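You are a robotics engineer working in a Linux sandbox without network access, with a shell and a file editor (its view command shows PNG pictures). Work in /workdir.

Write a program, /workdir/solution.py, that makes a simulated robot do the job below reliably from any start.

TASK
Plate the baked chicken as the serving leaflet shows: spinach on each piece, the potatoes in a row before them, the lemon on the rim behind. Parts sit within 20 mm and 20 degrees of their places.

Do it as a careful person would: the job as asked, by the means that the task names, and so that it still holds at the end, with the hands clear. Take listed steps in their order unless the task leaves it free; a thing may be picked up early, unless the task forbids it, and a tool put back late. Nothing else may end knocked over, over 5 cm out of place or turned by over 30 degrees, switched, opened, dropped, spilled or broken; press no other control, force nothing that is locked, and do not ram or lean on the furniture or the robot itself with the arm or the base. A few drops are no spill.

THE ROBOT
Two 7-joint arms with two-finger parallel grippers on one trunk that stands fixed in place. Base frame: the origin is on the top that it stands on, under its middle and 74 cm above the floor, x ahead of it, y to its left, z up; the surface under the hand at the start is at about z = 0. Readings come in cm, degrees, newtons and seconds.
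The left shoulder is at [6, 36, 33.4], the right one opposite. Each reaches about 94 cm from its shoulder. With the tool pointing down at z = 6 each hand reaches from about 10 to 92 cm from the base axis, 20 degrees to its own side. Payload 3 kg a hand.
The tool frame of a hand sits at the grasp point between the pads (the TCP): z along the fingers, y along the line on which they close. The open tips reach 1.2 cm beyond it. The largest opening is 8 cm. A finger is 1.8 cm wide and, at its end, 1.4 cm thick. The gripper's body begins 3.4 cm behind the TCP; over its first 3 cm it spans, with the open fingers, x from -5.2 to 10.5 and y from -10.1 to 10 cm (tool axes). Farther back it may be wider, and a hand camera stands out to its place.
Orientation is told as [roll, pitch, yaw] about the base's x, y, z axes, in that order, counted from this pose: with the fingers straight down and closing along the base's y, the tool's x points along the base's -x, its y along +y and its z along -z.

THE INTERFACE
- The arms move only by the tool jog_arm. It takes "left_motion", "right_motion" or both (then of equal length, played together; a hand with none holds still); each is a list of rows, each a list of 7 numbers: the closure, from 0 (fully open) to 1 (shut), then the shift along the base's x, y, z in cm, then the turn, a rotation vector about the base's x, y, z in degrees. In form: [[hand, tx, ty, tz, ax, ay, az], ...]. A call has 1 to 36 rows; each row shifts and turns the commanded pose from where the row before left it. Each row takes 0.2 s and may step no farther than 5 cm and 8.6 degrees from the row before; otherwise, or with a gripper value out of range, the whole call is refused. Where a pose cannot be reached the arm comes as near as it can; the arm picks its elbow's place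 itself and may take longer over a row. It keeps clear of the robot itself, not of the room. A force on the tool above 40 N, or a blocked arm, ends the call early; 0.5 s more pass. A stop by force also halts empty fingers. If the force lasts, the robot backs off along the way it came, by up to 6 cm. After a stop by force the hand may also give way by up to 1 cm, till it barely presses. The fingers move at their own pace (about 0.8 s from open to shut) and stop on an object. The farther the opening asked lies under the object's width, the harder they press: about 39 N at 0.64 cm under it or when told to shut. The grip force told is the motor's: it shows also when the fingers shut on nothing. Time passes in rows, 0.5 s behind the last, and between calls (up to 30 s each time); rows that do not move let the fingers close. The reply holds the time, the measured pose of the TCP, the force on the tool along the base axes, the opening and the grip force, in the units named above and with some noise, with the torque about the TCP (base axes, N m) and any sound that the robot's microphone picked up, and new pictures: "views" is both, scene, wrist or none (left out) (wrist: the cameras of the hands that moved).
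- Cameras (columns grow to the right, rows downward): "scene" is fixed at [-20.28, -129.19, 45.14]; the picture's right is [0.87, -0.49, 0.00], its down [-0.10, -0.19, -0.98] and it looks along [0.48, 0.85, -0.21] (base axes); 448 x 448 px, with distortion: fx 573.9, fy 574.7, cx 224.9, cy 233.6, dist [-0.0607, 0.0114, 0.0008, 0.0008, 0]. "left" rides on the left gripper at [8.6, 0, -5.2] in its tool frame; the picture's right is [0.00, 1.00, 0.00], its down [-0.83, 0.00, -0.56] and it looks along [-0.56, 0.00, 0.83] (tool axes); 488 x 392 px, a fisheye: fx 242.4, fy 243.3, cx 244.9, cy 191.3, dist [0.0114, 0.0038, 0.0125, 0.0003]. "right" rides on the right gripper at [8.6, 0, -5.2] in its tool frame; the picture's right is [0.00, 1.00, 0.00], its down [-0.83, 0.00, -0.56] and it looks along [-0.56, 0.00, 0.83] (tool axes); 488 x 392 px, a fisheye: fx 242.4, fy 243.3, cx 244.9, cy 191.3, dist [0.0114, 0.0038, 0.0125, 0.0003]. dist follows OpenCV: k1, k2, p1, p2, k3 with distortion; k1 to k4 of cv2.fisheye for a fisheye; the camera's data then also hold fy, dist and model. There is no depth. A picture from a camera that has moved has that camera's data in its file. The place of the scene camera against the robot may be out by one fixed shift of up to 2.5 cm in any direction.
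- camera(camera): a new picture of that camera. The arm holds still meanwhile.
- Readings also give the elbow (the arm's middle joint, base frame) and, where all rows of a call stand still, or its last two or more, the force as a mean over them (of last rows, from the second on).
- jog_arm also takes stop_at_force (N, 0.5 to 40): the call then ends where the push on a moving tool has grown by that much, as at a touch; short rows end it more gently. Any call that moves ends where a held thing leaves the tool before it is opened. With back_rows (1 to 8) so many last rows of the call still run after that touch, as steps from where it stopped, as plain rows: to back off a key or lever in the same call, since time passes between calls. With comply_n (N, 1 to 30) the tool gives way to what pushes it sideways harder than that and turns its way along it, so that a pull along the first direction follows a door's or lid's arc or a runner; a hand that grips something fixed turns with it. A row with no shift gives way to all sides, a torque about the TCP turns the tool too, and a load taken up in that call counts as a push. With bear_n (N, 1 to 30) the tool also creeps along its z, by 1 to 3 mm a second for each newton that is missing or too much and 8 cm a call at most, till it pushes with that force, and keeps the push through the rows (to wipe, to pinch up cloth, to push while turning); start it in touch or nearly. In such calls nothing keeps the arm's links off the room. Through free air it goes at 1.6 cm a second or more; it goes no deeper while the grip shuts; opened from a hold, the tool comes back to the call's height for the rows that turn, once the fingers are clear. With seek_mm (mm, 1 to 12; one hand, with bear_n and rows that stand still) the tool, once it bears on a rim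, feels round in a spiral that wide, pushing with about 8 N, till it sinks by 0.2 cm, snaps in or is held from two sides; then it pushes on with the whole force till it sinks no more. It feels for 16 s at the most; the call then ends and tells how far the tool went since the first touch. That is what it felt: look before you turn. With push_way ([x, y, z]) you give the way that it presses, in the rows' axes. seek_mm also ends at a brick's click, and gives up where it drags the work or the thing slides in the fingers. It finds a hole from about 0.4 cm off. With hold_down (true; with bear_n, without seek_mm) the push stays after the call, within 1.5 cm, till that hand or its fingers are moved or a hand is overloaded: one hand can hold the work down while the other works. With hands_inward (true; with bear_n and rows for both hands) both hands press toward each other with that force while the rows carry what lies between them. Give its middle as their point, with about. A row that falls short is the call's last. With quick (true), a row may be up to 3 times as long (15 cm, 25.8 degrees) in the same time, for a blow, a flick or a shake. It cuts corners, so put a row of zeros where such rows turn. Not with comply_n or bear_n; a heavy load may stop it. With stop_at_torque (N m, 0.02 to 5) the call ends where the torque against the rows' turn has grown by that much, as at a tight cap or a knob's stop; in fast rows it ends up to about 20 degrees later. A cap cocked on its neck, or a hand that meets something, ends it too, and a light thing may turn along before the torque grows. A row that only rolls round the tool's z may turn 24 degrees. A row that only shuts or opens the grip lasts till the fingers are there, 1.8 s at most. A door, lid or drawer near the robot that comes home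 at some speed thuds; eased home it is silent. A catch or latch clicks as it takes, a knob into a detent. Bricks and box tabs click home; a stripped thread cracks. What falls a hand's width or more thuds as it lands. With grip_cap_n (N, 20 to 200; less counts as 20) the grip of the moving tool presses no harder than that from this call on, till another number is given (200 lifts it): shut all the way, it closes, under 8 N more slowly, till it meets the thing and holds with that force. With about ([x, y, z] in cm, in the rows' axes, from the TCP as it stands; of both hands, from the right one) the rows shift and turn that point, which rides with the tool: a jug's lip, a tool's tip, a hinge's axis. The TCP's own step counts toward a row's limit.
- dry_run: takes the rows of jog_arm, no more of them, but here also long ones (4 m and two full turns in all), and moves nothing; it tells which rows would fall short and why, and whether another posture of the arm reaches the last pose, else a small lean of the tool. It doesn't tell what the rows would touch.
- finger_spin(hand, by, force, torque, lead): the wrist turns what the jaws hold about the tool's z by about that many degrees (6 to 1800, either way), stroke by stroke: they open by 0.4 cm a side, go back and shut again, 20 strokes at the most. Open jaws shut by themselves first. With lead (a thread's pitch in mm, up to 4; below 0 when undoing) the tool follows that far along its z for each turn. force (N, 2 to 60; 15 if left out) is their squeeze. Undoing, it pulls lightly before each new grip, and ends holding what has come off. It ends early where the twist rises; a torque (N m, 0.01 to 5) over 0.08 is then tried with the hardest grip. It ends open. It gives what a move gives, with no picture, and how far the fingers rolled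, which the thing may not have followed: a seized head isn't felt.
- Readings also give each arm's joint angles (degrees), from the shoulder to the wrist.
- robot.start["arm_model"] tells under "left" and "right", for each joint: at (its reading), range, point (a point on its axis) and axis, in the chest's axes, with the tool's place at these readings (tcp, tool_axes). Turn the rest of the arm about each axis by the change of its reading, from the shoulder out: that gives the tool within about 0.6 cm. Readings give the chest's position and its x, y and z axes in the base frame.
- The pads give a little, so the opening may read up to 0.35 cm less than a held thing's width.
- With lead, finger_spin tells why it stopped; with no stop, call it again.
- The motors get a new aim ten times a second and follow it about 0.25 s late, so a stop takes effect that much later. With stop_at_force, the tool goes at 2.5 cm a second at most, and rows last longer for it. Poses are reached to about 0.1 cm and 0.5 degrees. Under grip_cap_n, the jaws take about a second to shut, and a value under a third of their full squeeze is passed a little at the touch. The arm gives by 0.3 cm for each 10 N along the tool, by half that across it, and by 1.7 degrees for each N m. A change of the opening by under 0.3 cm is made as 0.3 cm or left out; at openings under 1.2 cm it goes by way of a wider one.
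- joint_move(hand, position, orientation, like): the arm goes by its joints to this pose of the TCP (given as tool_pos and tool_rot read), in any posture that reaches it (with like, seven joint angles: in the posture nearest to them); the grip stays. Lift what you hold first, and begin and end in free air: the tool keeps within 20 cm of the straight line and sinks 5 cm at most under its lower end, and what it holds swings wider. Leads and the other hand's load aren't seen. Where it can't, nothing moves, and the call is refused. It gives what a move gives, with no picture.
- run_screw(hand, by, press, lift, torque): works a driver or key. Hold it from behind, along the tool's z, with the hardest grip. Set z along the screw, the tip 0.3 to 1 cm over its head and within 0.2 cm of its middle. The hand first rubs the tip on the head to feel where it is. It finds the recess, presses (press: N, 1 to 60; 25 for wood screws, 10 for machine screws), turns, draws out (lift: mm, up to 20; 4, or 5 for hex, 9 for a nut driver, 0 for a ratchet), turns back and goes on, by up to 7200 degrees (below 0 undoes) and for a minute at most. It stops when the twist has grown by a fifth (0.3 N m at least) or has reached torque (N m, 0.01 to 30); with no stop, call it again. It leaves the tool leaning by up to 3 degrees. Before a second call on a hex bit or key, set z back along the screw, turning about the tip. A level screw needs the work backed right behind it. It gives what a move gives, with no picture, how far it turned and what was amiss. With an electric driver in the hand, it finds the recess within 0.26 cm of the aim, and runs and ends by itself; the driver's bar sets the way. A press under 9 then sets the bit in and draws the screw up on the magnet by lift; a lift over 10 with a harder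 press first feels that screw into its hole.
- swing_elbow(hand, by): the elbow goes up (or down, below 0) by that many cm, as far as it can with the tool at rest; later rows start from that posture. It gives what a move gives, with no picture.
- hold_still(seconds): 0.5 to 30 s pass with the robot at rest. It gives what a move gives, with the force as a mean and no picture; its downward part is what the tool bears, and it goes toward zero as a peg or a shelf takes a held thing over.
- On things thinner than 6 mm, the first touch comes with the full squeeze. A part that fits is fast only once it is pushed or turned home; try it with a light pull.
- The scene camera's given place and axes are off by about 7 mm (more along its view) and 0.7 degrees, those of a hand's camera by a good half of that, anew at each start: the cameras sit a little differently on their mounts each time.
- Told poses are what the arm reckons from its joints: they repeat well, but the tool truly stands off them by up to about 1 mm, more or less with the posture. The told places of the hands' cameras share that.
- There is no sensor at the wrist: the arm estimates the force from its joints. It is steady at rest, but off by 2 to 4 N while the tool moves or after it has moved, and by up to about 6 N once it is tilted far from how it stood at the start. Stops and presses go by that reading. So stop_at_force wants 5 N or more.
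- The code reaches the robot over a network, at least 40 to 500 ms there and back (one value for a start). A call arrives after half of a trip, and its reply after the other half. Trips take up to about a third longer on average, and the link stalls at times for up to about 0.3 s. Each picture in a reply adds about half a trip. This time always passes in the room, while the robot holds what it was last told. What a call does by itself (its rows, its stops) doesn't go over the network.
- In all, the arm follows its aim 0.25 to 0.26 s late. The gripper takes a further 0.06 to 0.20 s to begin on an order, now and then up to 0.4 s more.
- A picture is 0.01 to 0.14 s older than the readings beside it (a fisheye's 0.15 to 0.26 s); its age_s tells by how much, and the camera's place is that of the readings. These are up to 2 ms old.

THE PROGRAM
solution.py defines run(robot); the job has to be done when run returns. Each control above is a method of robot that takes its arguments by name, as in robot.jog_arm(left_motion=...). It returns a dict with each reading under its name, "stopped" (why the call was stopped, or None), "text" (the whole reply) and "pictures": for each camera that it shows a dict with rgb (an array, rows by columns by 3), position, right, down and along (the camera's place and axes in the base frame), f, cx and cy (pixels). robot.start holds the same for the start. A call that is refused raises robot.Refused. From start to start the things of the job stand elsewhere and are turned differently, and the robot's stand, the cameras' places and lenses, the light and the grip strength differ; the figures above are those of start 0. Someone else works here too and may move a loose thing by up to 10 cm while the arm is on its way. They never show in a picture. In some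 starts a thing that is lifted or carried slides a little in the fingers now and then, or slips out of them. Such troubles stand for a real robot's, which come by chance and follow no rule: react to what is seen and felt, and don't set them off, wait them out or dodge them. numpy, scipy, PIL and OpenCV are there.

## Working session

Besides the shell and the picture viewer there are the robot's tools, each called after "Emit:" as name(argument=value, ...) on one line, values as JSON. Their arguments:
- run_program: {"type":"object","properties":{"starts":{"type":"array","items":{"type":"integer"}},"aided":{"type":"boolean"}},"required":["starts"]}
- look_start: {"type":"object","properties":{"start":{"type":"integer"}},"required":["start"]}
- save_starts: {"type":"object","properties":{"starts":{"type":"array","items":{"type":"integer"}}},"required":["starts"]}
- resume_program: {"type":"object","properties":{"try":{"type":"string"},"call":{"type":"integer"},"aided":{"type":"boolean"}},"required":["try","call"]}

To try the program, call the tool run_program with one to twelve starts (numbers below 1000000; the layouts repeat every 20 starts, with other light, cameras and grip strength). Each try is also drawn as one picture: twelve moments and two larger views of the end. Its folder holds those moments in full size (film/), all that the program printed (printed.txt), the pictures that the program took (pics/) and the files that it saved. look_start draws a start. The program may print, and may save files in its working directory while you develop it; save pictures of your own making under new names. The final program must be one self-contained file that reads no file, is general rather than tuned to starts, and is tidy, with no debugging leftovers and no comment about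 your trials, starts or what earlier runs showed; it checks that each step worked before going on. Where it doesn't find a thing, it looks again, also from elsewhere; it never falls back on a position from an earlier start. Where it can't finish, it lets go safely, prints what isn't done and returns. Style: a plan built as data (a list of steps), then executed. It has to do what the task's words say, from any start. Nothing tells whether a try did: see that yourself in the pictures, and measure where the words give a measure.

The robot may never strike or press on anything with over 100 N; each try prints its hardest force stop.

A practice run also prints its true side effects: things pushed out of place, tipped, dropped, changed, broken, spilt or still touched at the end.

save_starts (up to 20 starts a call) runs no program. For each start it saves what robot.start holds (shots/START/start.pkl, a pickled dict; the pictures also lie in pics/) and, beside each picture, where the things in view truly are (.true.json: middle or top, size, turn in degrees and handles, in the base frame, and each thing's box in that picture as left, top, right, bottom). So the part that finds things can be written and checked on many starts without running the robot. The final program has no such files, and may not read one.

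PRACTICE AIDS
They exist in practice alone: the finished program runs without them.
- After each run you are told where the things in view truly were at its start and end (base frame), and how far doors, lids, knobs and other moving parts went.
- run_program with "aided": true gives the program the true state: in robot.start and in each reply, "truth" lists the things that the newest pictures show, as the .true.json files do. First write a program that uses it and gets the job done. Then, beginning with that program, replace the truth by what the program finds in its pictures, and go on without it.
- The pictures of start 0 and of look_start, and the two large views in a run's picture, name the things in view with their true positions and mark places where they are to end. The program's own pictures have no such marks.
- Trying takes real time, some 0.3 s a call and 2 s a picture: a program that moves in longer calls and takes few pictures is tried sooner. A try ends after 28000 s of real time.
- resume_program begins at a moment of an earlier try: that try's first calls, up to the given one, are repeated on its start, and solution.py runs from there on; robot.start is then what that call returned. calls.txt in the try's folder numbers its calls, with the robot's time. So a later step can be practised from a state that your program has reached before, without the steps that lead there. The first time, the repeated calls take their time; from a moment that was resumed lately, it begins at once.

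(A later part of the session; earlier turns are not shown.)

View /workdir/dev/m_scene.png

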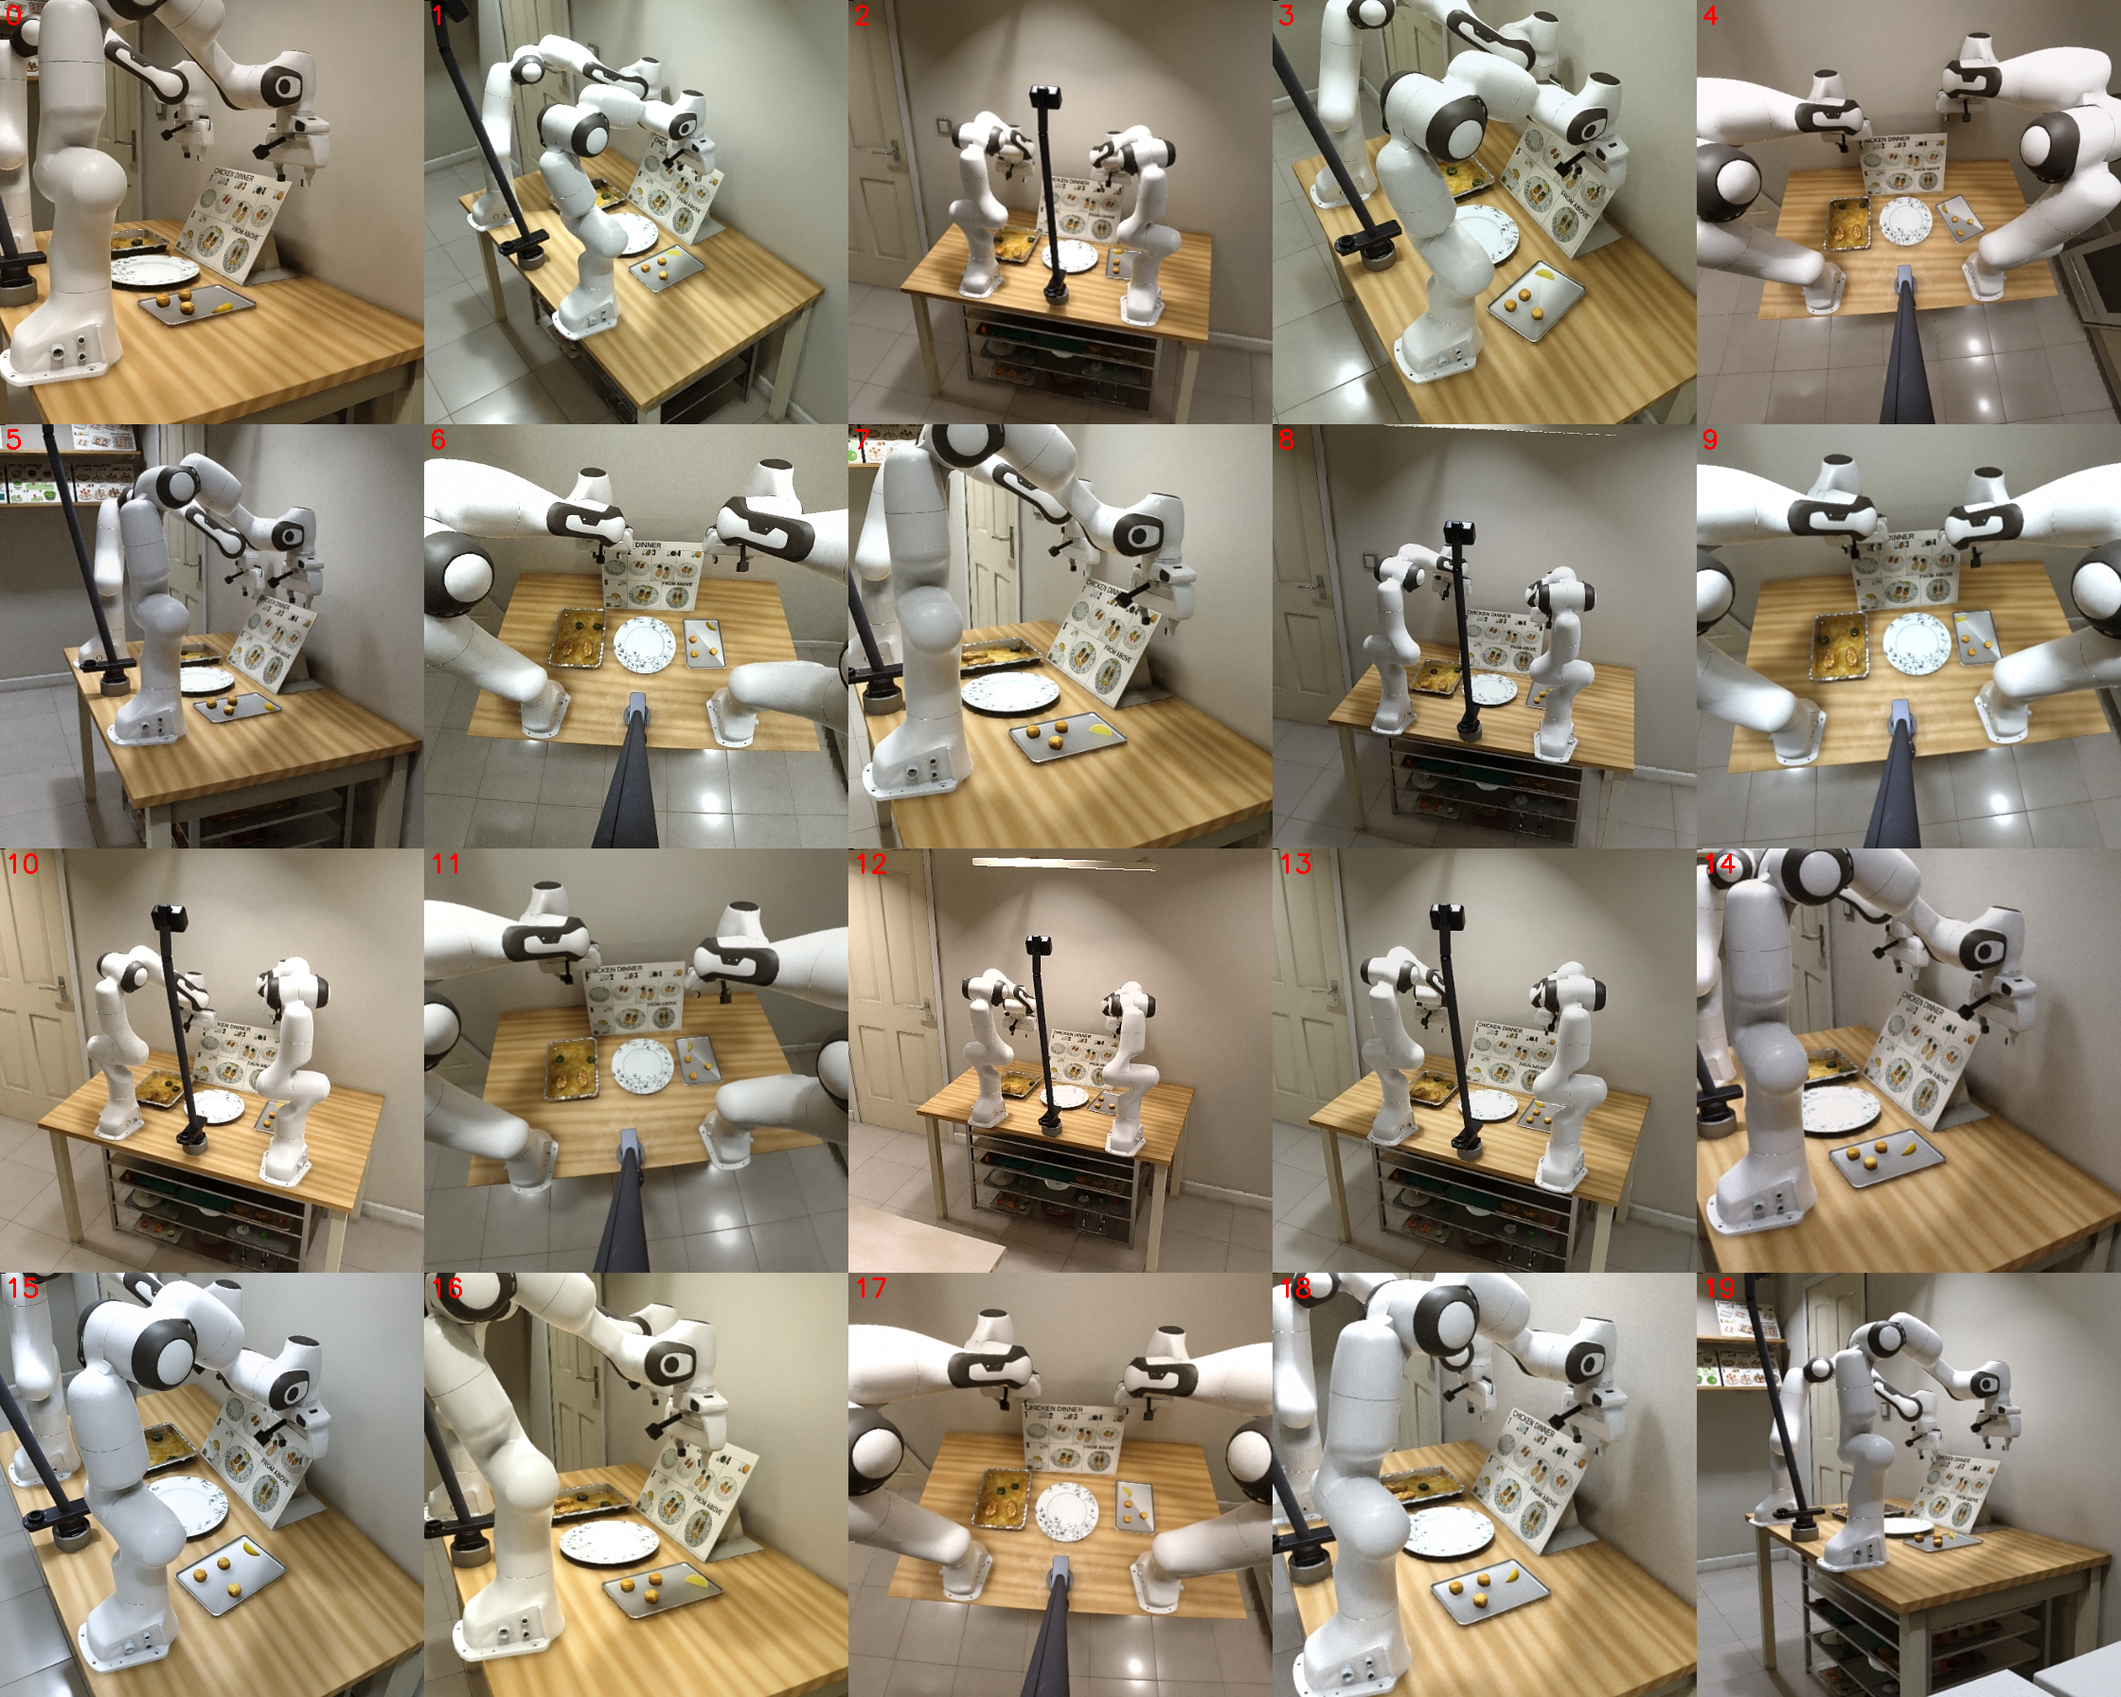

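View /workdir/dev/m_left.png

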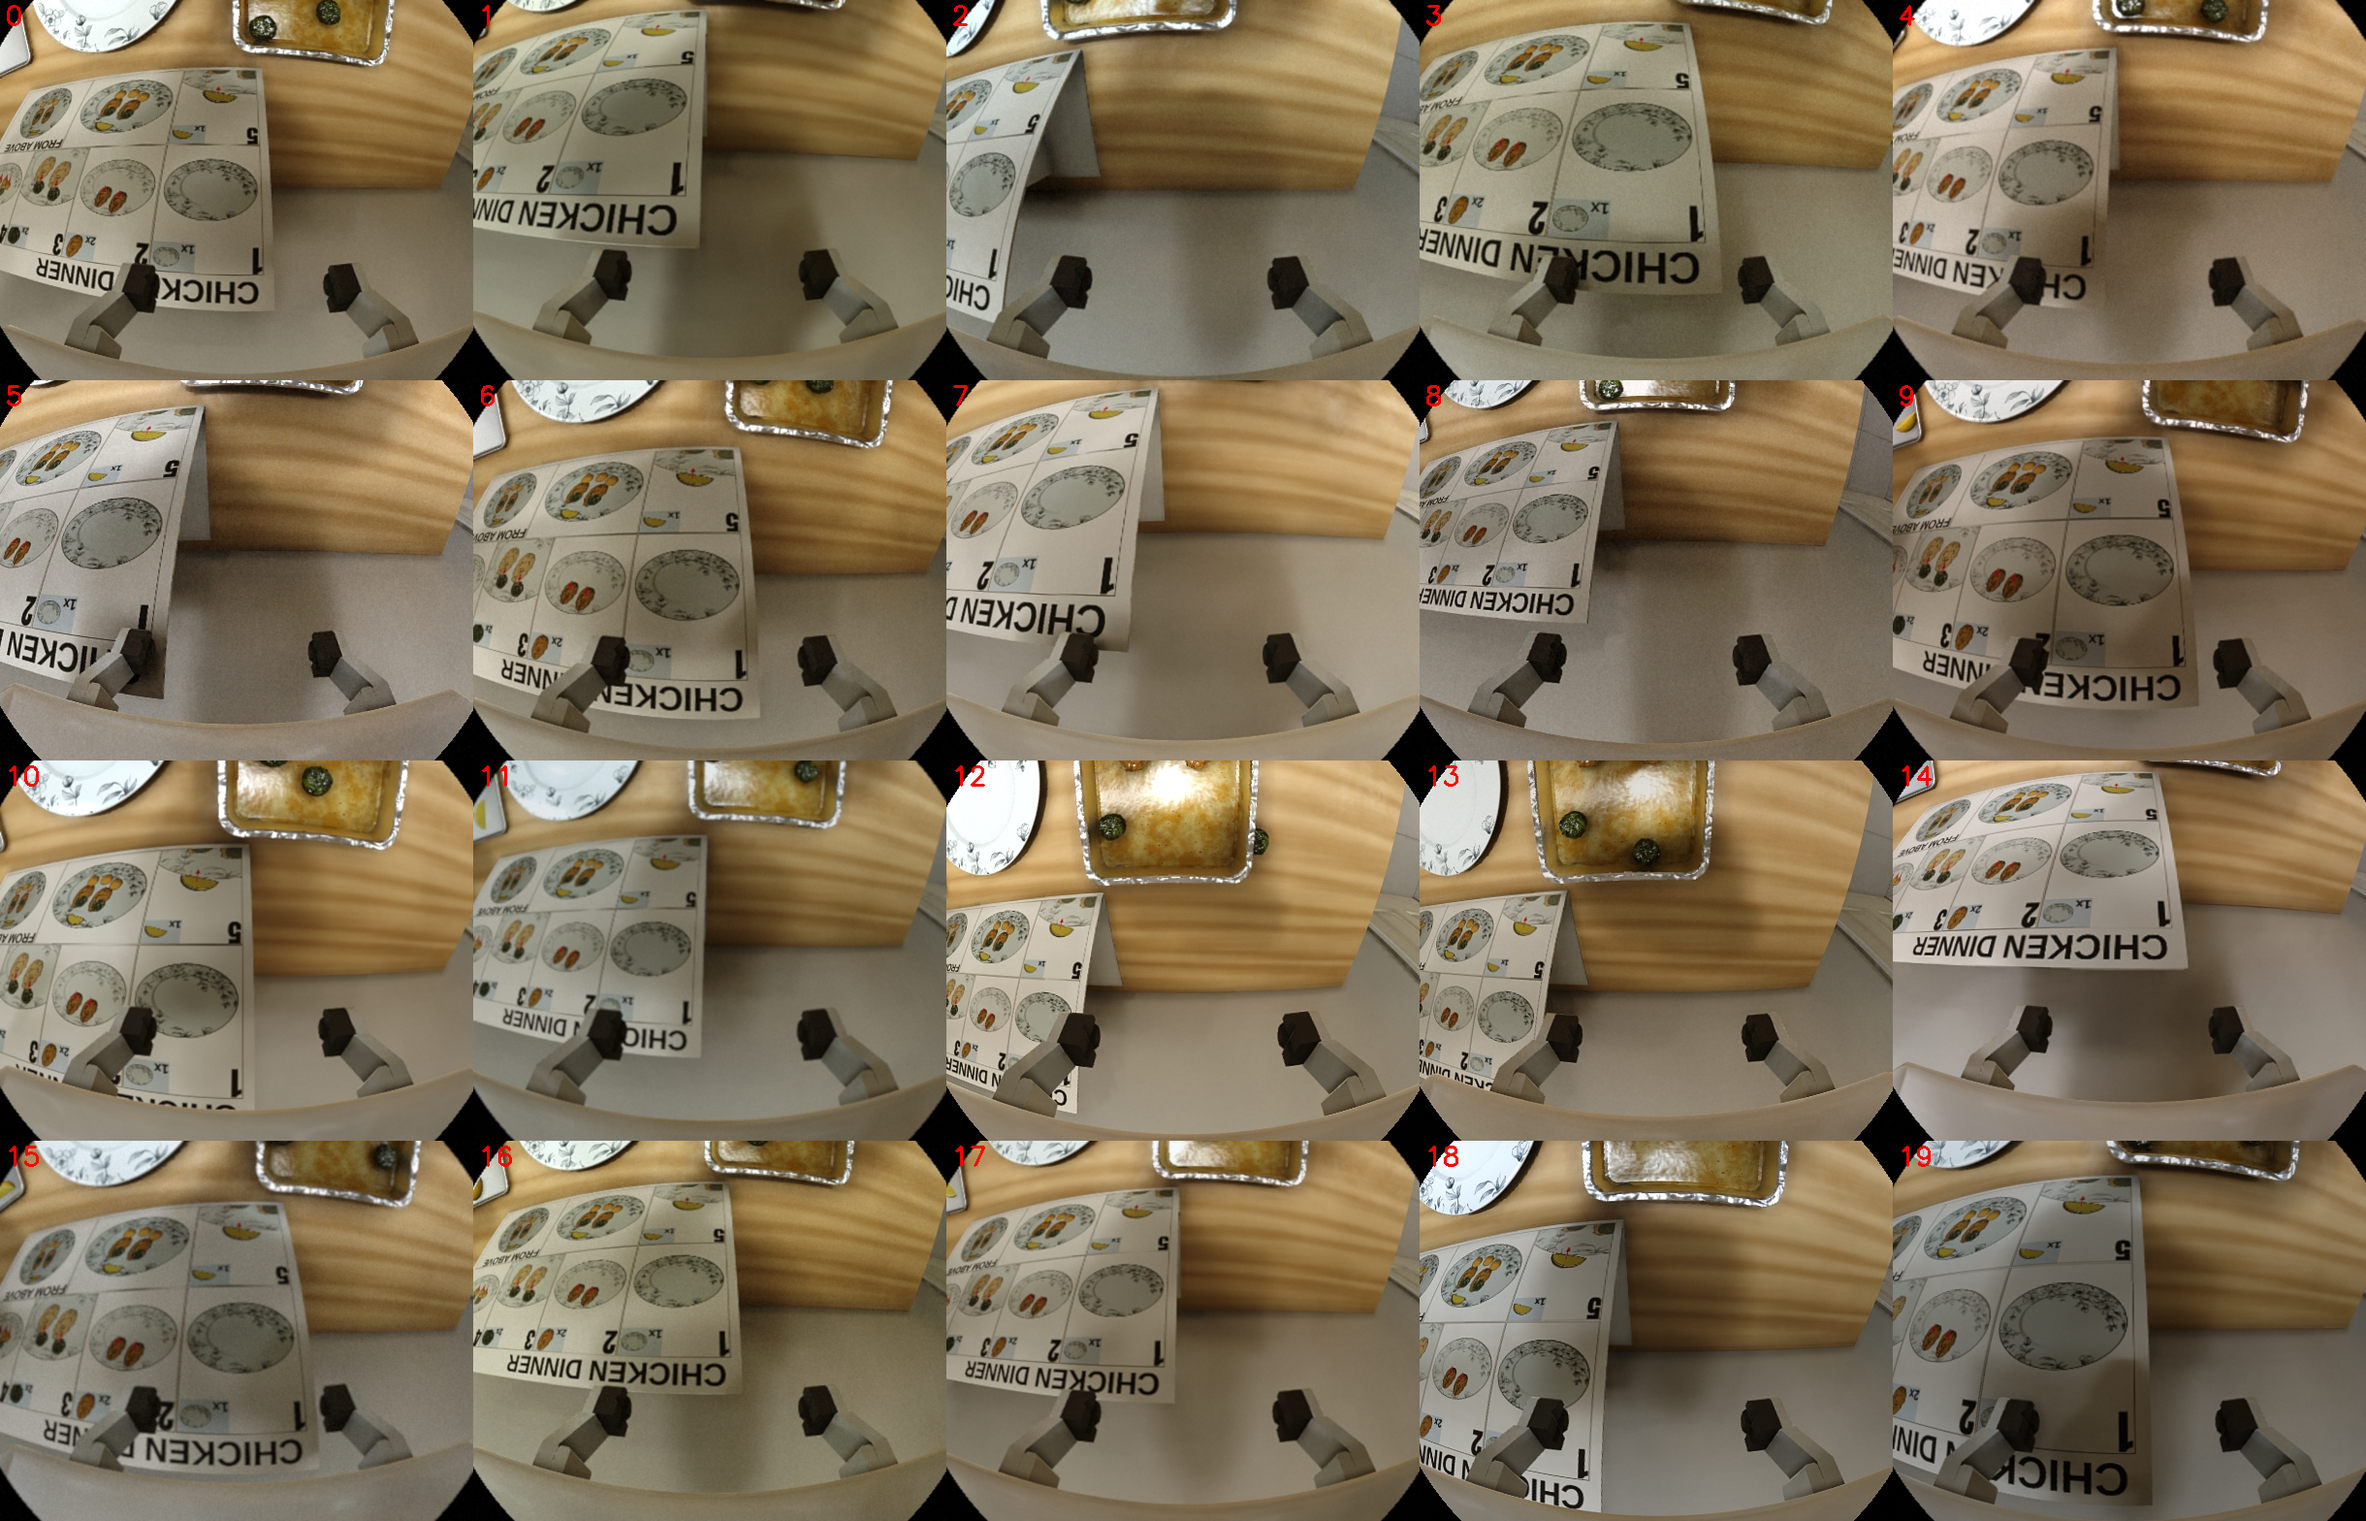

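```bash
cd /workdir && cat > dev/base.py <<'EOF'
import math, json, pickle
import numpy as np, cv2
from scipy.spatial.transform import Rotation as Rot
R0=np.diag([-1.,1.,-1.])
def orient(roll=0,pitch=0,yaw=0): return Rot.from_euler('xyz',[roll,pitch,yaw],degrees=True)
class Bot:
    def __init__(s,robot):
        s.r=robot; s.last=robot.start; s.grip={'left':0.,'right':0.}; s.shots=[]
    def pose(s,h): return np.array(s.last[h+'_tool_pos'],float), orient(*s.last[h+'_tool_rot'])
    def rows(s,h,p,r,step=4.5,grip=None):
        p0,r0=s.pose(h); d=np.array(p)-p0; w=np.degrees((r*r0.inv()).as_rotvec())
        n=max(1,math.ceil(np.linalg.norm(d)/step),math.ceil(np.linalg.norm(w)/8))
        if grip is not None: s.grip[h]=grip
        return [[s.grip[h],*(d/n),*(w/n)] for _ in range(n)]
    def go(s,h,p,r,step=4.5,grip=None,**kw):
        rows=s.rows(h,p,r,step,grip)
        while rows:
            s.last=s.r.jog_arm(**{h+'_motion':[[float(x) for x in q] for q in rows[:36]]},**kw); rows=rows[36:]
            if s.last['stopped']: print('STOP',s.last['stopped']); break
        return s.last
    def snap(s,h,tag=''):
        r=s.r.camera(camera=h); p=r['pictures'][h]
        s.shots.append(dict(tag=tag,hand=h,pic=p,truth=r.get('truth'),pos=s.last[h+'_tool_pos'],rot=s.last[h+'_tool_rot']))
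        return r
    def save(s): pickle.dump(s.shots,open('shots.pkl','wb'))
EOF
cat dev/base.py > solution.py; cat >> solution.py <<'EOF'
def run(robot):
    b=Bot(robot)
    print(robot.start.keys()); print(robot.start.get('truth'))
    T={t['name']:t for t in robot.start['truth']['things']} if isinstance(robot.start['truth'],dict) else {t['name']:t for t in robot.start['truth']}
    b.go('left',[35,32,32],orient()); b.go('right',[35,-30,32],orient())
    print(b.last['text'])
    r=b.snap('left','a'); print(r.keys()); print(r['text']); print(r.get('truth'))
    b.snap('right','a')
    b.go('left',[30,32,22],orient(0,0,0)); b.snap('left','b')
    b.go('left',[38,32,18],orient(0,25,0)); b.snap('left','c'); print(b.last['text'])
    b.go('left',[35,36,30],orient())
    b.go('right',[30,-24,22],orient(0,0,0)); b.snap('right','b')
    b.go('right',[36,-24,15],orient(0,25,0)); b.snap('right','c');print(b.last['text'])
    b.go('right',[36,2,22],orient(0,25,0)); b.snap('right','plate')
    lf=np.array(T['serving leaflet']['centre'])
    n=np.array([-.892,0,.451]); up=np.array([.451,0,.892]); foot=np.array([lf[0]-9.65,lf[1],0])
    r=orient(0,-20,0); M=r.as_matrix()@R0
    along=M@np.array([-.56,0,.83])
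    for tag,dy,du,dist in [('whole',0,15,30),('above',-13,8,16),('mid',0,8,16),('s5',13,8,16),('s2',5,20,16),('s4',-11,20,16)]:
        cam=foot+up*du+[0,dy,0]-along*dist
        p=cam-M@np.array([8.6,0,-5.2])
        b.go('right',p,r); b.snap('right',tag); print(tag,p,b.last['right_tool_pos'],b.last['right_tool_rot'])
    b.save()
EOF
```

```text
(no output)
```

Emit:
run_program(starts=[0], aided=true)

```text
start 0: the program ran to its end; ended at 31 s after 27 calls; force stops 0; side effects: none; picture: runs/003_start0/film.png
truly, at the start (base frame, cm): flowered serving plate middle [36.0, 2.1, 1.1], turned -95.0 degrees; baked chicken piece middle [32.3, 35.7, 1.7], turned -7.0 degrees; creamed spinach clump middle [44.6, 33.6, 1.3], turned 95.0 degrees; baked chicken piece middle [32.3, 27.3, 1.7], turned 7.0 degrees; creamed spinach clump middle [47.8, 24.5, 1.3], turned -159.0 degrees; roast potato middle [29.3, -20.7, 1.7], turned -87.0 degrees; roast potato middle [32.2, -27.5, 1.7], turned -47.0 degrees; roast potato middle [35.4, -19.9, 1.7], turned -41.0 degrees; lemon wedge middle [40.2, -30.3, 1.3], turned -169.0 degrees; serving leaflet middle [62.9, 3.5, 13.3], turned -91.0 degrees; steel tray middle [36.5, -23.8, 0.6], turned -87.0 degrees; small foil-lined pan middle [37.3, 31.5, 1.8], turned -90.0 degrees
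truly, at the end (base frame, cm): flowered serving plate middle [36.0, 2.1, 1.1], turned -95.0 degrees; baked chicken piece middle [32.3, 35.7, 1.7], turned -7.0 degrees; creamed spinach clump middle [44.6, 33.6, 1.3], turned 95.0 degrees; baked chicken piece middle [32.3, 27.3, 1.7], turned 7.0 degrees; creamed spinach clump middle [47.8, 24.5, 1.3], turned -159.0 degrees; roast potato middle [29.3, -20.7, 1.7], turned -87.0 degrees; roast potato middle [32.2, -27.5, 1.7], turned -47.0 degrees; roast potato middle [35.4, -19.9, 1.7], turned -41.0 degrees; lemon wedge middle [40.2, -30.3, 1.3], turned -169.0 degrees; serving leaflet middle [62.9, 3.5, 13.3], turned -91.0 degrees; small foil-lined pan middle [37.3, 31.5, 1.8], turned -90.0 degrees; steel tray middle [36.5, -23.8, 0.6], turned -87.0 degrees
': 'lemon wedge', 'centre': [40.2, -30.3, 1.3], 'size': [6.0, 2.4, 1.9], 'yaw': -169.0, 'tilt': 0, 'foot_top_z': [0.4, 2.3]}, {'name': 'small foil-lined pan', 'centre': [37.3, 31.5, 1.8], 'size': [22.0, 28.0, 3.5], 'yaw': -90.0, 'tilt': 0, 'foot_top_z': [0.0, 3.5]}, {'name': 'steel tray', 'centre': [36.5, -23.8, 0.6], 'size': [17.0, 24.0, 1.1], 'yaw': -87.0, 'tilt': 0, 'foot_top_z': [0.0, 1.1]}]
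time: 8.7
left_tool_pos: [30.41, 31.98, 21.86]
left_tool_rot: [0.0, 1.1, 0.1]
left_contact_force: [1.0, -0.3, -0.3]
left_moment: [0.07, 0.05, -0.07]
left_opening: 8.01
left_grip_force: 0.0
left_joint angles: [-43.7, -83.8, 62.4, 172.5, 61.2, 88.2, -36.9]
left_elbow: [-11.39, 9.33, 40.59]
left hand out of reach, approached as far as the arm can: row 1 (row 1: the arm would meet the robot's body; short by 1.8 cm and 5.0 degrees)
right_tool_pos: [35.01, -30.03, 31.97]
right_tool_rot: [0.0, -0.1, 0.0]
right_contact_force: [0.2, 1.0, 0.6]
right_moment: [-0.13, 0.06, 0.11]
right_opening: 8.01
right_grip_force: 0.1
right_joint angles: [7.4, -47.4, 4.0, 161.5, 3.2, 65.8, 8.8]
right_elbow: [-11.59, -37.7, 60.8]
left joints allow a turn about the tool's z of: [170.0, 0.0]
chest position: [-0.01, 0.0, 33.4]
chest axes: [[1.0, 0.0, 0.0], [0.0, 1.0, 0.0], [0.0, 0.0, 1.0]]
time: 14.6
left_tool_pos: [35.01, 36.08, 30.03]
left_tool_rot: [-0.1, -0.3, -0.1]
left_contact_force: [0.7, -1.0, 0.0]
left_moment: [0.14, 0.15, 0.02]
left_opening: 8.01
left_grip_force: 0.0
left_joint angles: [-51.4, -67.3, 46.2, 161.3, 42.7, 80.6, -38.0]
left_elbow: [-6.11, 11.19, 50.91]
right_tool_pos: [35.97, -24.01, 15.0]
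right_tool_rot: [0.0, 25.3, 0.0]
right_contact_force: [0.6, 2.5, -0.2]
right_moment: [-0.3, 0.24, 0.29]
right_opening: 8.01
right_grip_force: 0.1
right_joint angles: [-27.3, -7.4, 46.4, 153.0, 15.3, 57.5, 6.6]
right_elbow: [10.1, -31.39, 65.5]
right joints allow a turn about the tool's z of: [140.0, -210.0]
chest position: [-0.01, 0.0, 33.4]
chest axes: [[1.0, 0.0, 0.0], [0.0, 1.0, 0.0], [0.0, 0.0, 1.0]]
whole [45.57172369  3.5        29.08737945] [45.56, 3.47, 29.03] [0.4, -19.7, -0.2]
above [53.7561879  -9.5        14.60558912] [53.79, -9.4, 14.72] [0.0, -20.3, 0.1]
mid [53.7561879   3.5        14.60558912] [53.71, 3.48, 14.56] [-0.1, -19.9, 0.1]
s5 [53.7561879  16.5        14.60558912] [53.88, 16.36, 14.59] [-0.3, -19.8, 0.0]
s2 [59.1681879   8.5        25.30958912] [59.08, 8.58, 25.35] [0.0, -20.1, 0.3]
s4 [59.1681879  -7.5        25.30958912] [59.2, -7.54, 25.31] [0.5, -20.0, -0.3]
```

```bash
cd /workdir && ls runs/003_start0 runs/003_start0/pics; cat runs/003_start0/calls.txt | cut -c1-200 | head -8; head -c 1500 runs/003_start0/printed.txt; python3 -c "
import pickle,cv2,numpy as np
S=pickle.load(open('runs/003_start0/shots.pkl','rb'))
ims=[s['pic']['rgb'][:,:,::-1] for s in S]
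print([s['tag'] for s in S])
L=[cv2.resize(i[::-1,::-1],None,fx=1.3,fy=1.3,interpolation=cv2.INTER_CUBIC) for i in ims[7:]]
cv2.imwrite('dev/leaf.png',np.vstack([np.hstack(L[:3]),np.hstack(L[3:])]))
L=[i[::-1,::-1] for i in ims[:7]]; L.append(L[0]*0)
cv2.imwrite('dev/views.png',np.vstack([np.hstack(L[:4]),np.hstack(L[4:])]))
"
```

```text
runs/003_start0:
calls.txt
film
film.png
pics
printed.txt
shots.pkl
solution.py

runs/003_start0/pics:
000_left.json
000_left.png
000_right.json
000_right.png
000_scene.json
000_scene.png
003_left.json
003_left.png
004_right.json
004_right.png
007_left.json
007_left.png
009_left.json
009_left.png
013_right.json
013_right.png
015_right.json
015_right.png
017_right.json
017_right.png
020_right.json
020_right.png
022_right.json
022_right.png
025_right.json
025_right.png
027_right.json
027_right.png
029_right.json
029_right.png
032_right.json
032_right.png
1 1.9 s jog_arm
2 3.8 s jog_arm
3 4.1 s camera
4 4.5 s camera
5 7.4 s jog_arm
6 7.6 s camera
7 8.7 s jog_arm
8 9.0 s camera
dict_keys(['stopped', 'text', 'time', 'left_tool_pos', 'left_tool_rot', 'left_contact_force', 'left_moment', 'left_opening', 'left_grip_force', 'left_joint angles', 'left_elbow', 'right_tool_pos', 'right_tool_rot', 'right_contact_force', 'right_moment', 'right_opening', 'right_grip_force', 'right_joint angles', 'right_elbow', 'chest position', 'chest axes', 'truth', 'pictures', 'arm_model'])
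[{'name': 'flowered serving plate', 'centre': [36.0, 2.1, 1.1], 'size': [26.8, 26.8, 2.3], 'yaw': -95.0, 'tilt': 0, 'foot_top_z': [0.0, 2.3]}, {'name': 'baked chicken piece', 'centre': [32.3, 35.7, 1.7], 'size': [8.8, 4.6, 2.6], 'yaw': -7.0, 'tilt': 0, 'foot_top_z': [0.4, 3.0]}, {'name': 'creamed spinach clump', 'centre': [44.6, 33.6, 1.3], 'size': [3.6, 3.6, 1.7], 'yaw': 95.0, 'tilt': 0, 'foot_top_z': [0.4, 2.1]}, {'name': 'baked chicken piece', 'centre': [32.3, 27.3, 1.7], 'size': [8.8, 4.6, 2.6], 'yaw': 7.0, 'tilt': 0, 'foot_top_z': [0.4, 3.0]}, {'name': 'creamed spinach clump', 'centre': [47.8, 24.5, 1.3], 'size': [3.6, 3.6, 1.7], 'yaw': -159.0, 'tilt': 0, 'foot_top_z': [0.4, 2.1]}, {'name': 'roast potato', 'centre': [29.3, -20.7, 1.7], 'size': [3.2, 3.2, 2.5], 'yaw': -87.0, 'tilt': 0, 'foot_top_z': [0.4, 2.9]}, {'name': 'roast potato', 'centre': [32.2, -27.5, 1.7], 'size': [3.2, 3.2, 2.5], 'yaw': -47.0, 'tilt': 0, 'foot_top_z': [0.4, 2.9]}, {'name': 'roast potato', 'centre': [35.4, -19.9, 1.7], 'size': [3.2, 3.2, 2.5], 'yaw': -41.0, 'tilt': 0, 'foot_top_z': [0.4, 2.9]}, {'name': 'lem['a', 'a', 'b', 'c', 'b', 'c', 'plate', 'whole', 'above', 'mid', 's5', 's2', 's4']
```

View /workdir/dev/leaf.png

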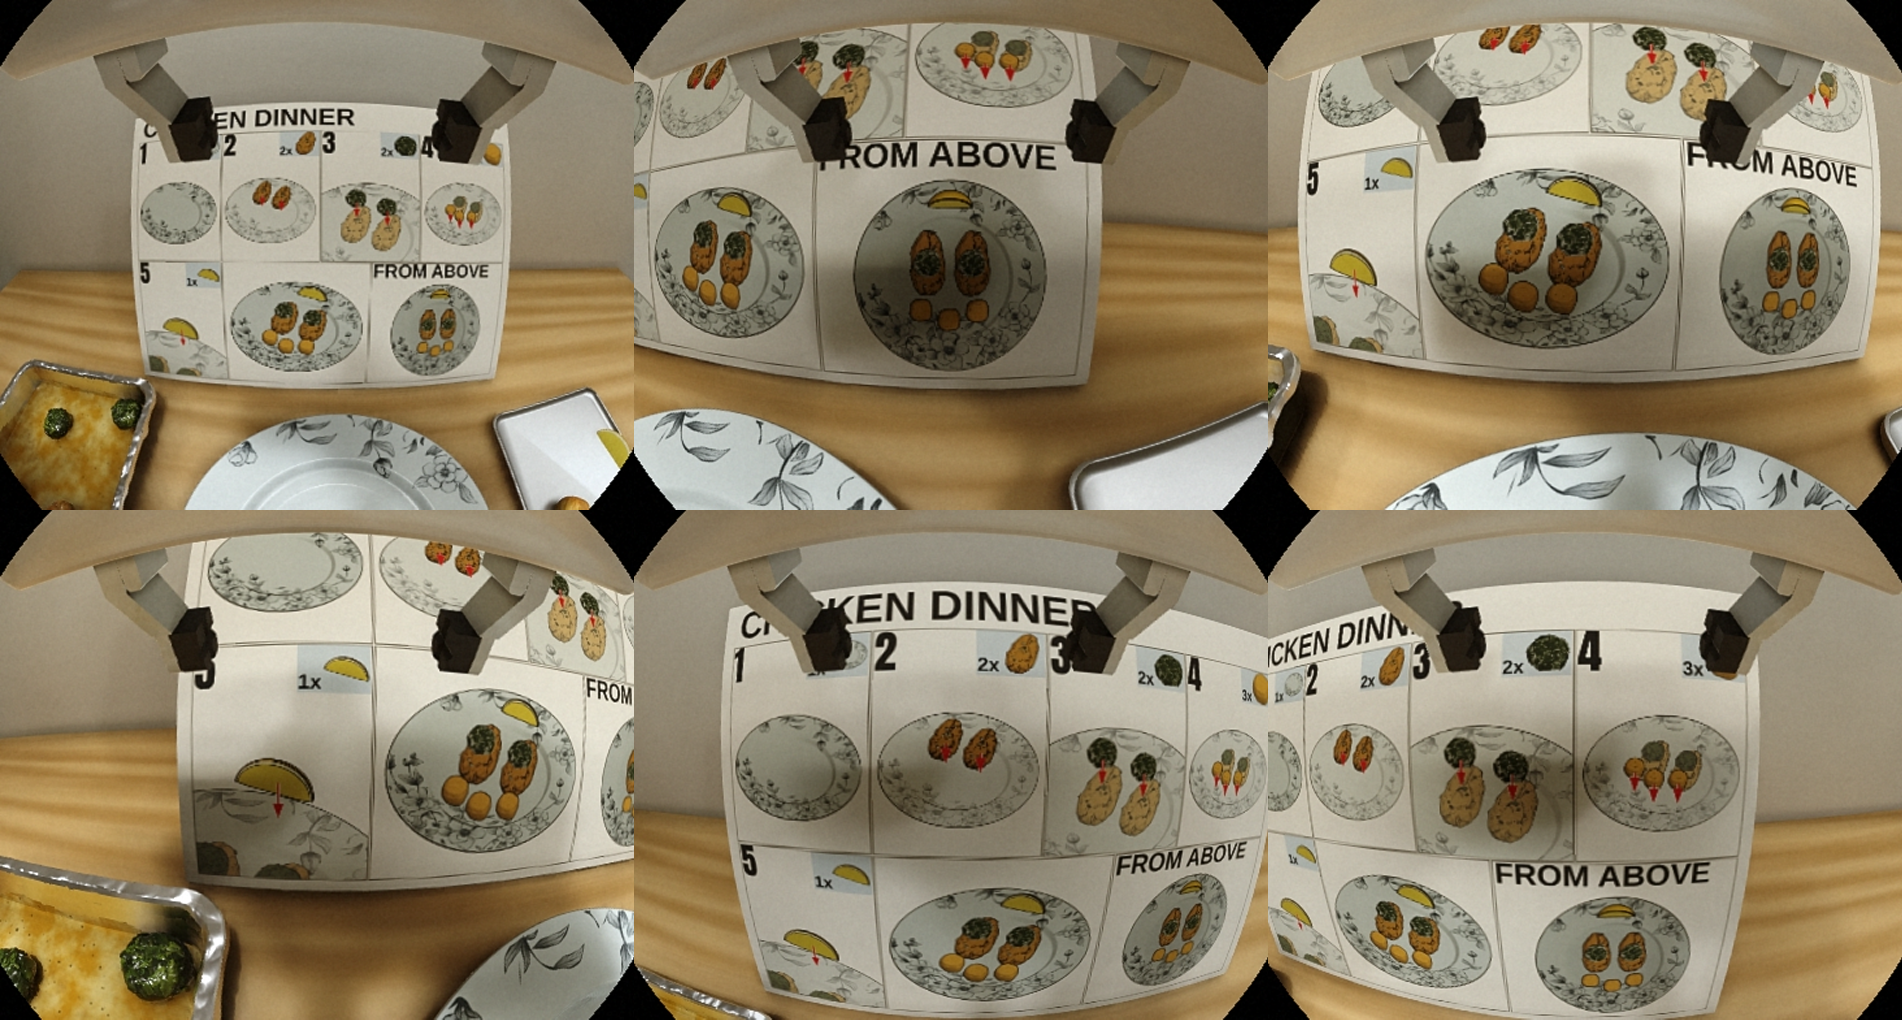

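View /workdir/dev/views.png

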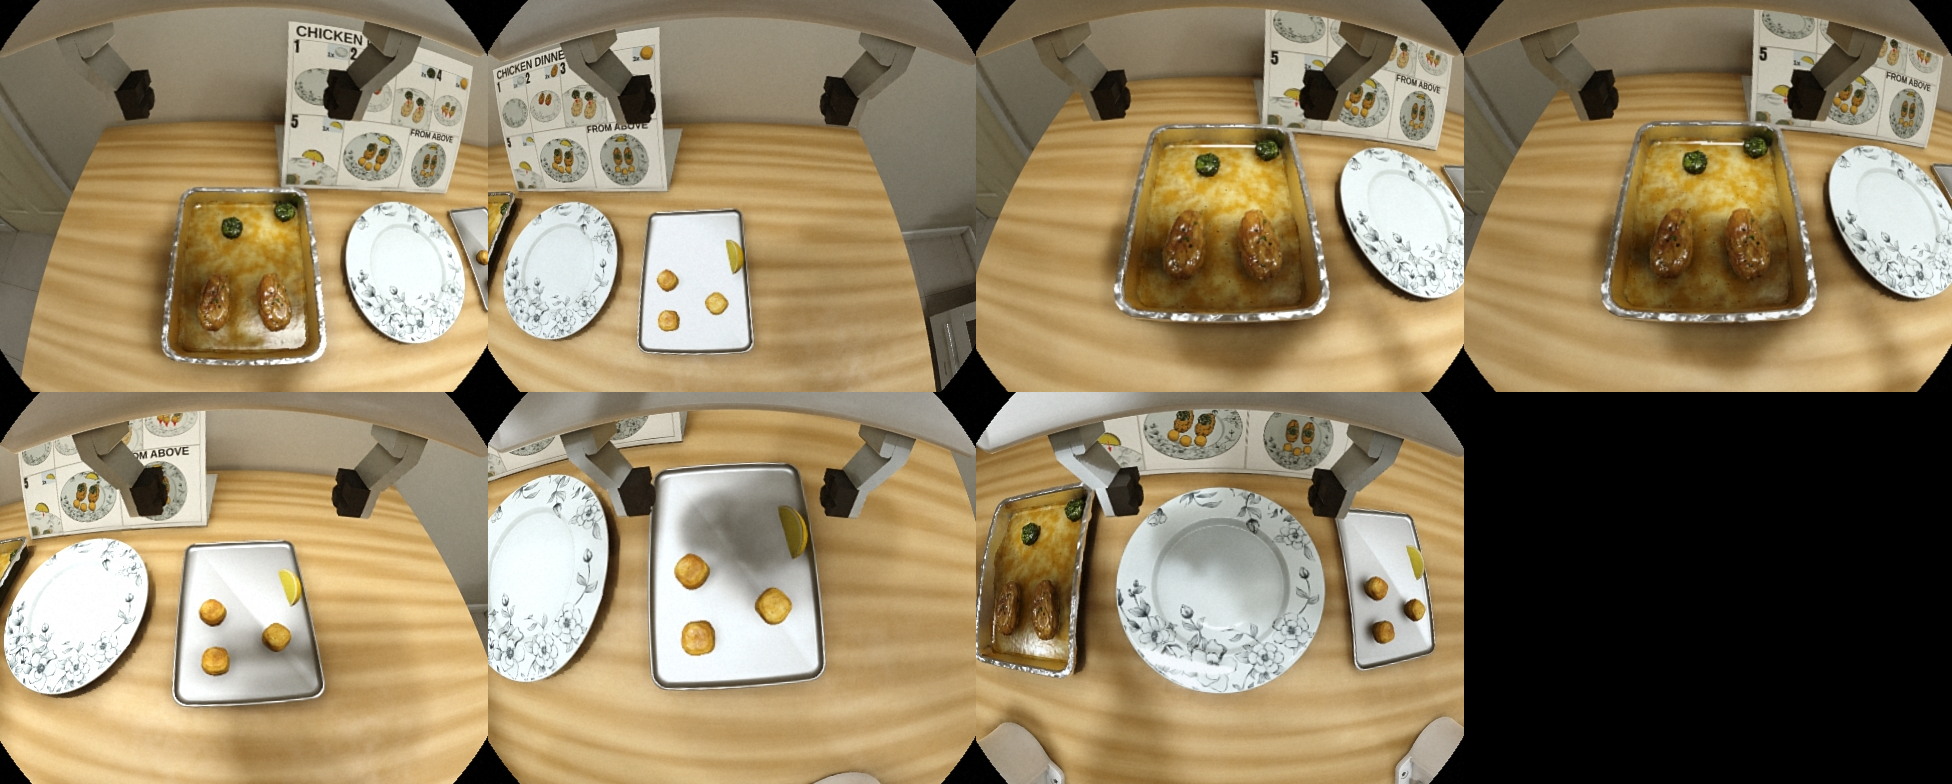

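View /workdir/runs/003_start0/film.png

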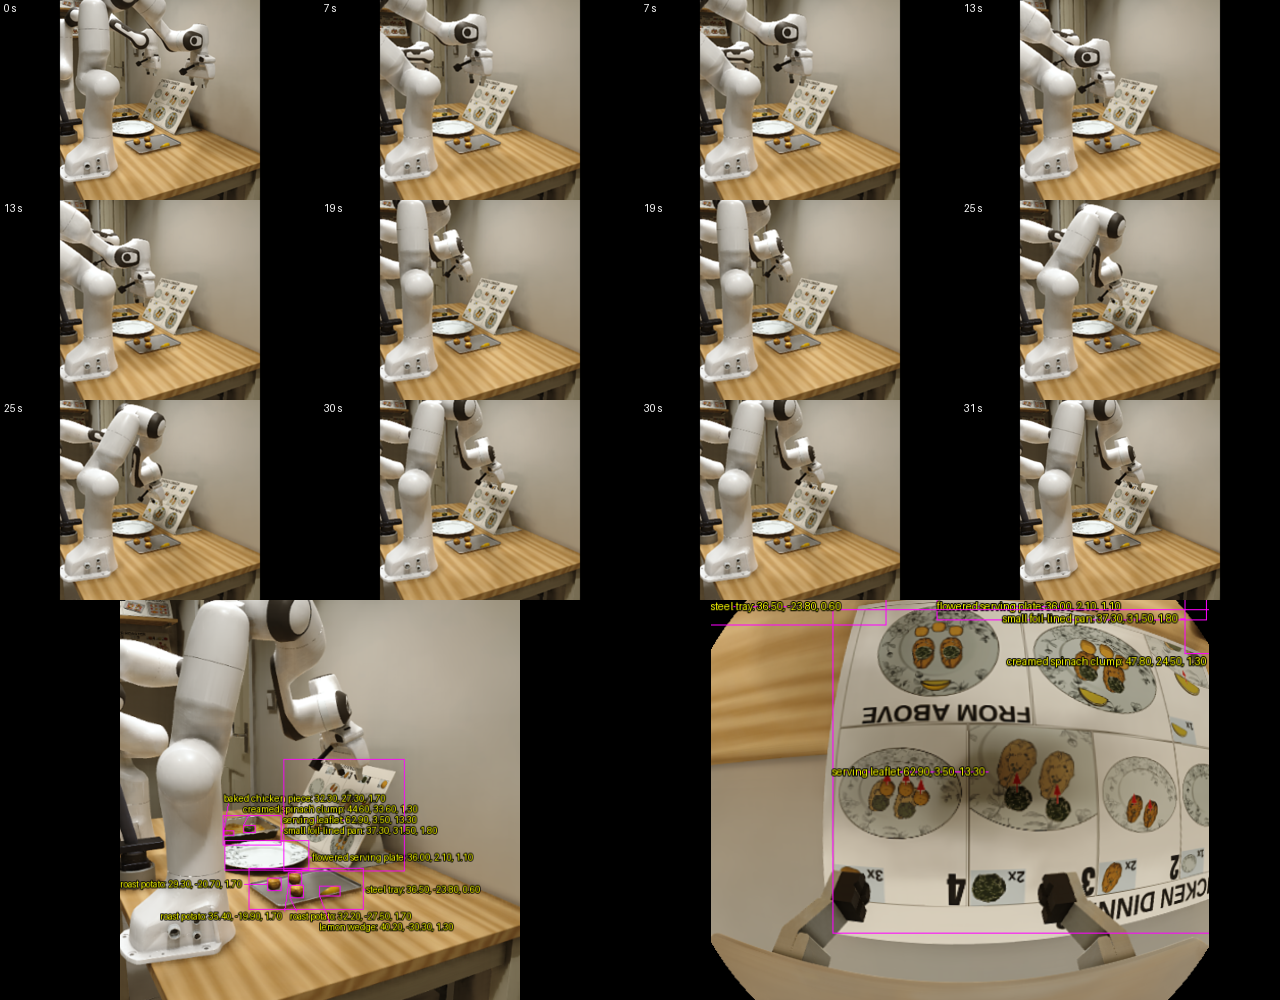

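```bash
cd /workdir && cat > dev/cam.py <<'EOF'
import numpy as np, cv2
def project(p,P):
    d=np.asarray(P,float)-p['position']
    x,y,z=d@p['right'],d@p['down'],d@p['along']
    r=np.hypot(x,y)+1e-9; th=np.arctan2(r,z); k=p['dist']
    td=th*(1+k[0]*th**2+k[1]*th**4+k[2]*th**6+k[3]*th**8)
    return np.stack([p['cx']+p['f']*td*x/r,p['cy']+p['fy']*td*y/r],-1)
def warp(p,P,interp=cv2.INTER_CUBIC):
    uv=project(p,P).astype(np.float32)
    return cv2.remap(p['rgb'],uv[...,0],uv[...,1],interp)
def top(p,c,half,z,s):
    a=np.arange(-half*s,half*s+1)/s
    X,Y=np.meshgrid(c[0]-a,c[1]-a,indexing='ij')
    return warp(p,np.stack([X,Y,X*0+z],-1))
EOF
python3 -c "
import pickle,cv2,numpy as np,sys
sys.path.insert(0,'dev')
from cam import *
S={s['tag']:s for s in pickle.load(open('runs/003_start0/shots.pkl','rb'))}
yaw=np.radians(-1)
fw=np.array([np.cos(yaw),np.sin(yaw),0]); lf=np.array([-np.sin(yaw),np.cos(yaw),0])
up=.451*fw+[0,0,.892]; foot=np.array([62.9,3.5,0])-9.65*fw
out=[]
for tag,cy,cu in (('above',-13.5,6),('mid',-1,6.5)):
    a=np.arange(-450,450)/60
    U,V=np.meshgrid(cu-a,cy-a,indexing='ij')
    P=foot+U[...,None]*up+V[...,None]*lf
    im=warp(S[tag]['pic'],P)
    out.append(np.clip(im*1.4,0,255).astype(np.uint8))
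cv2.imwrite('dev/rect.png',np.hstack(out)[:,:,::-1])
"
```

```text
(no output)
```

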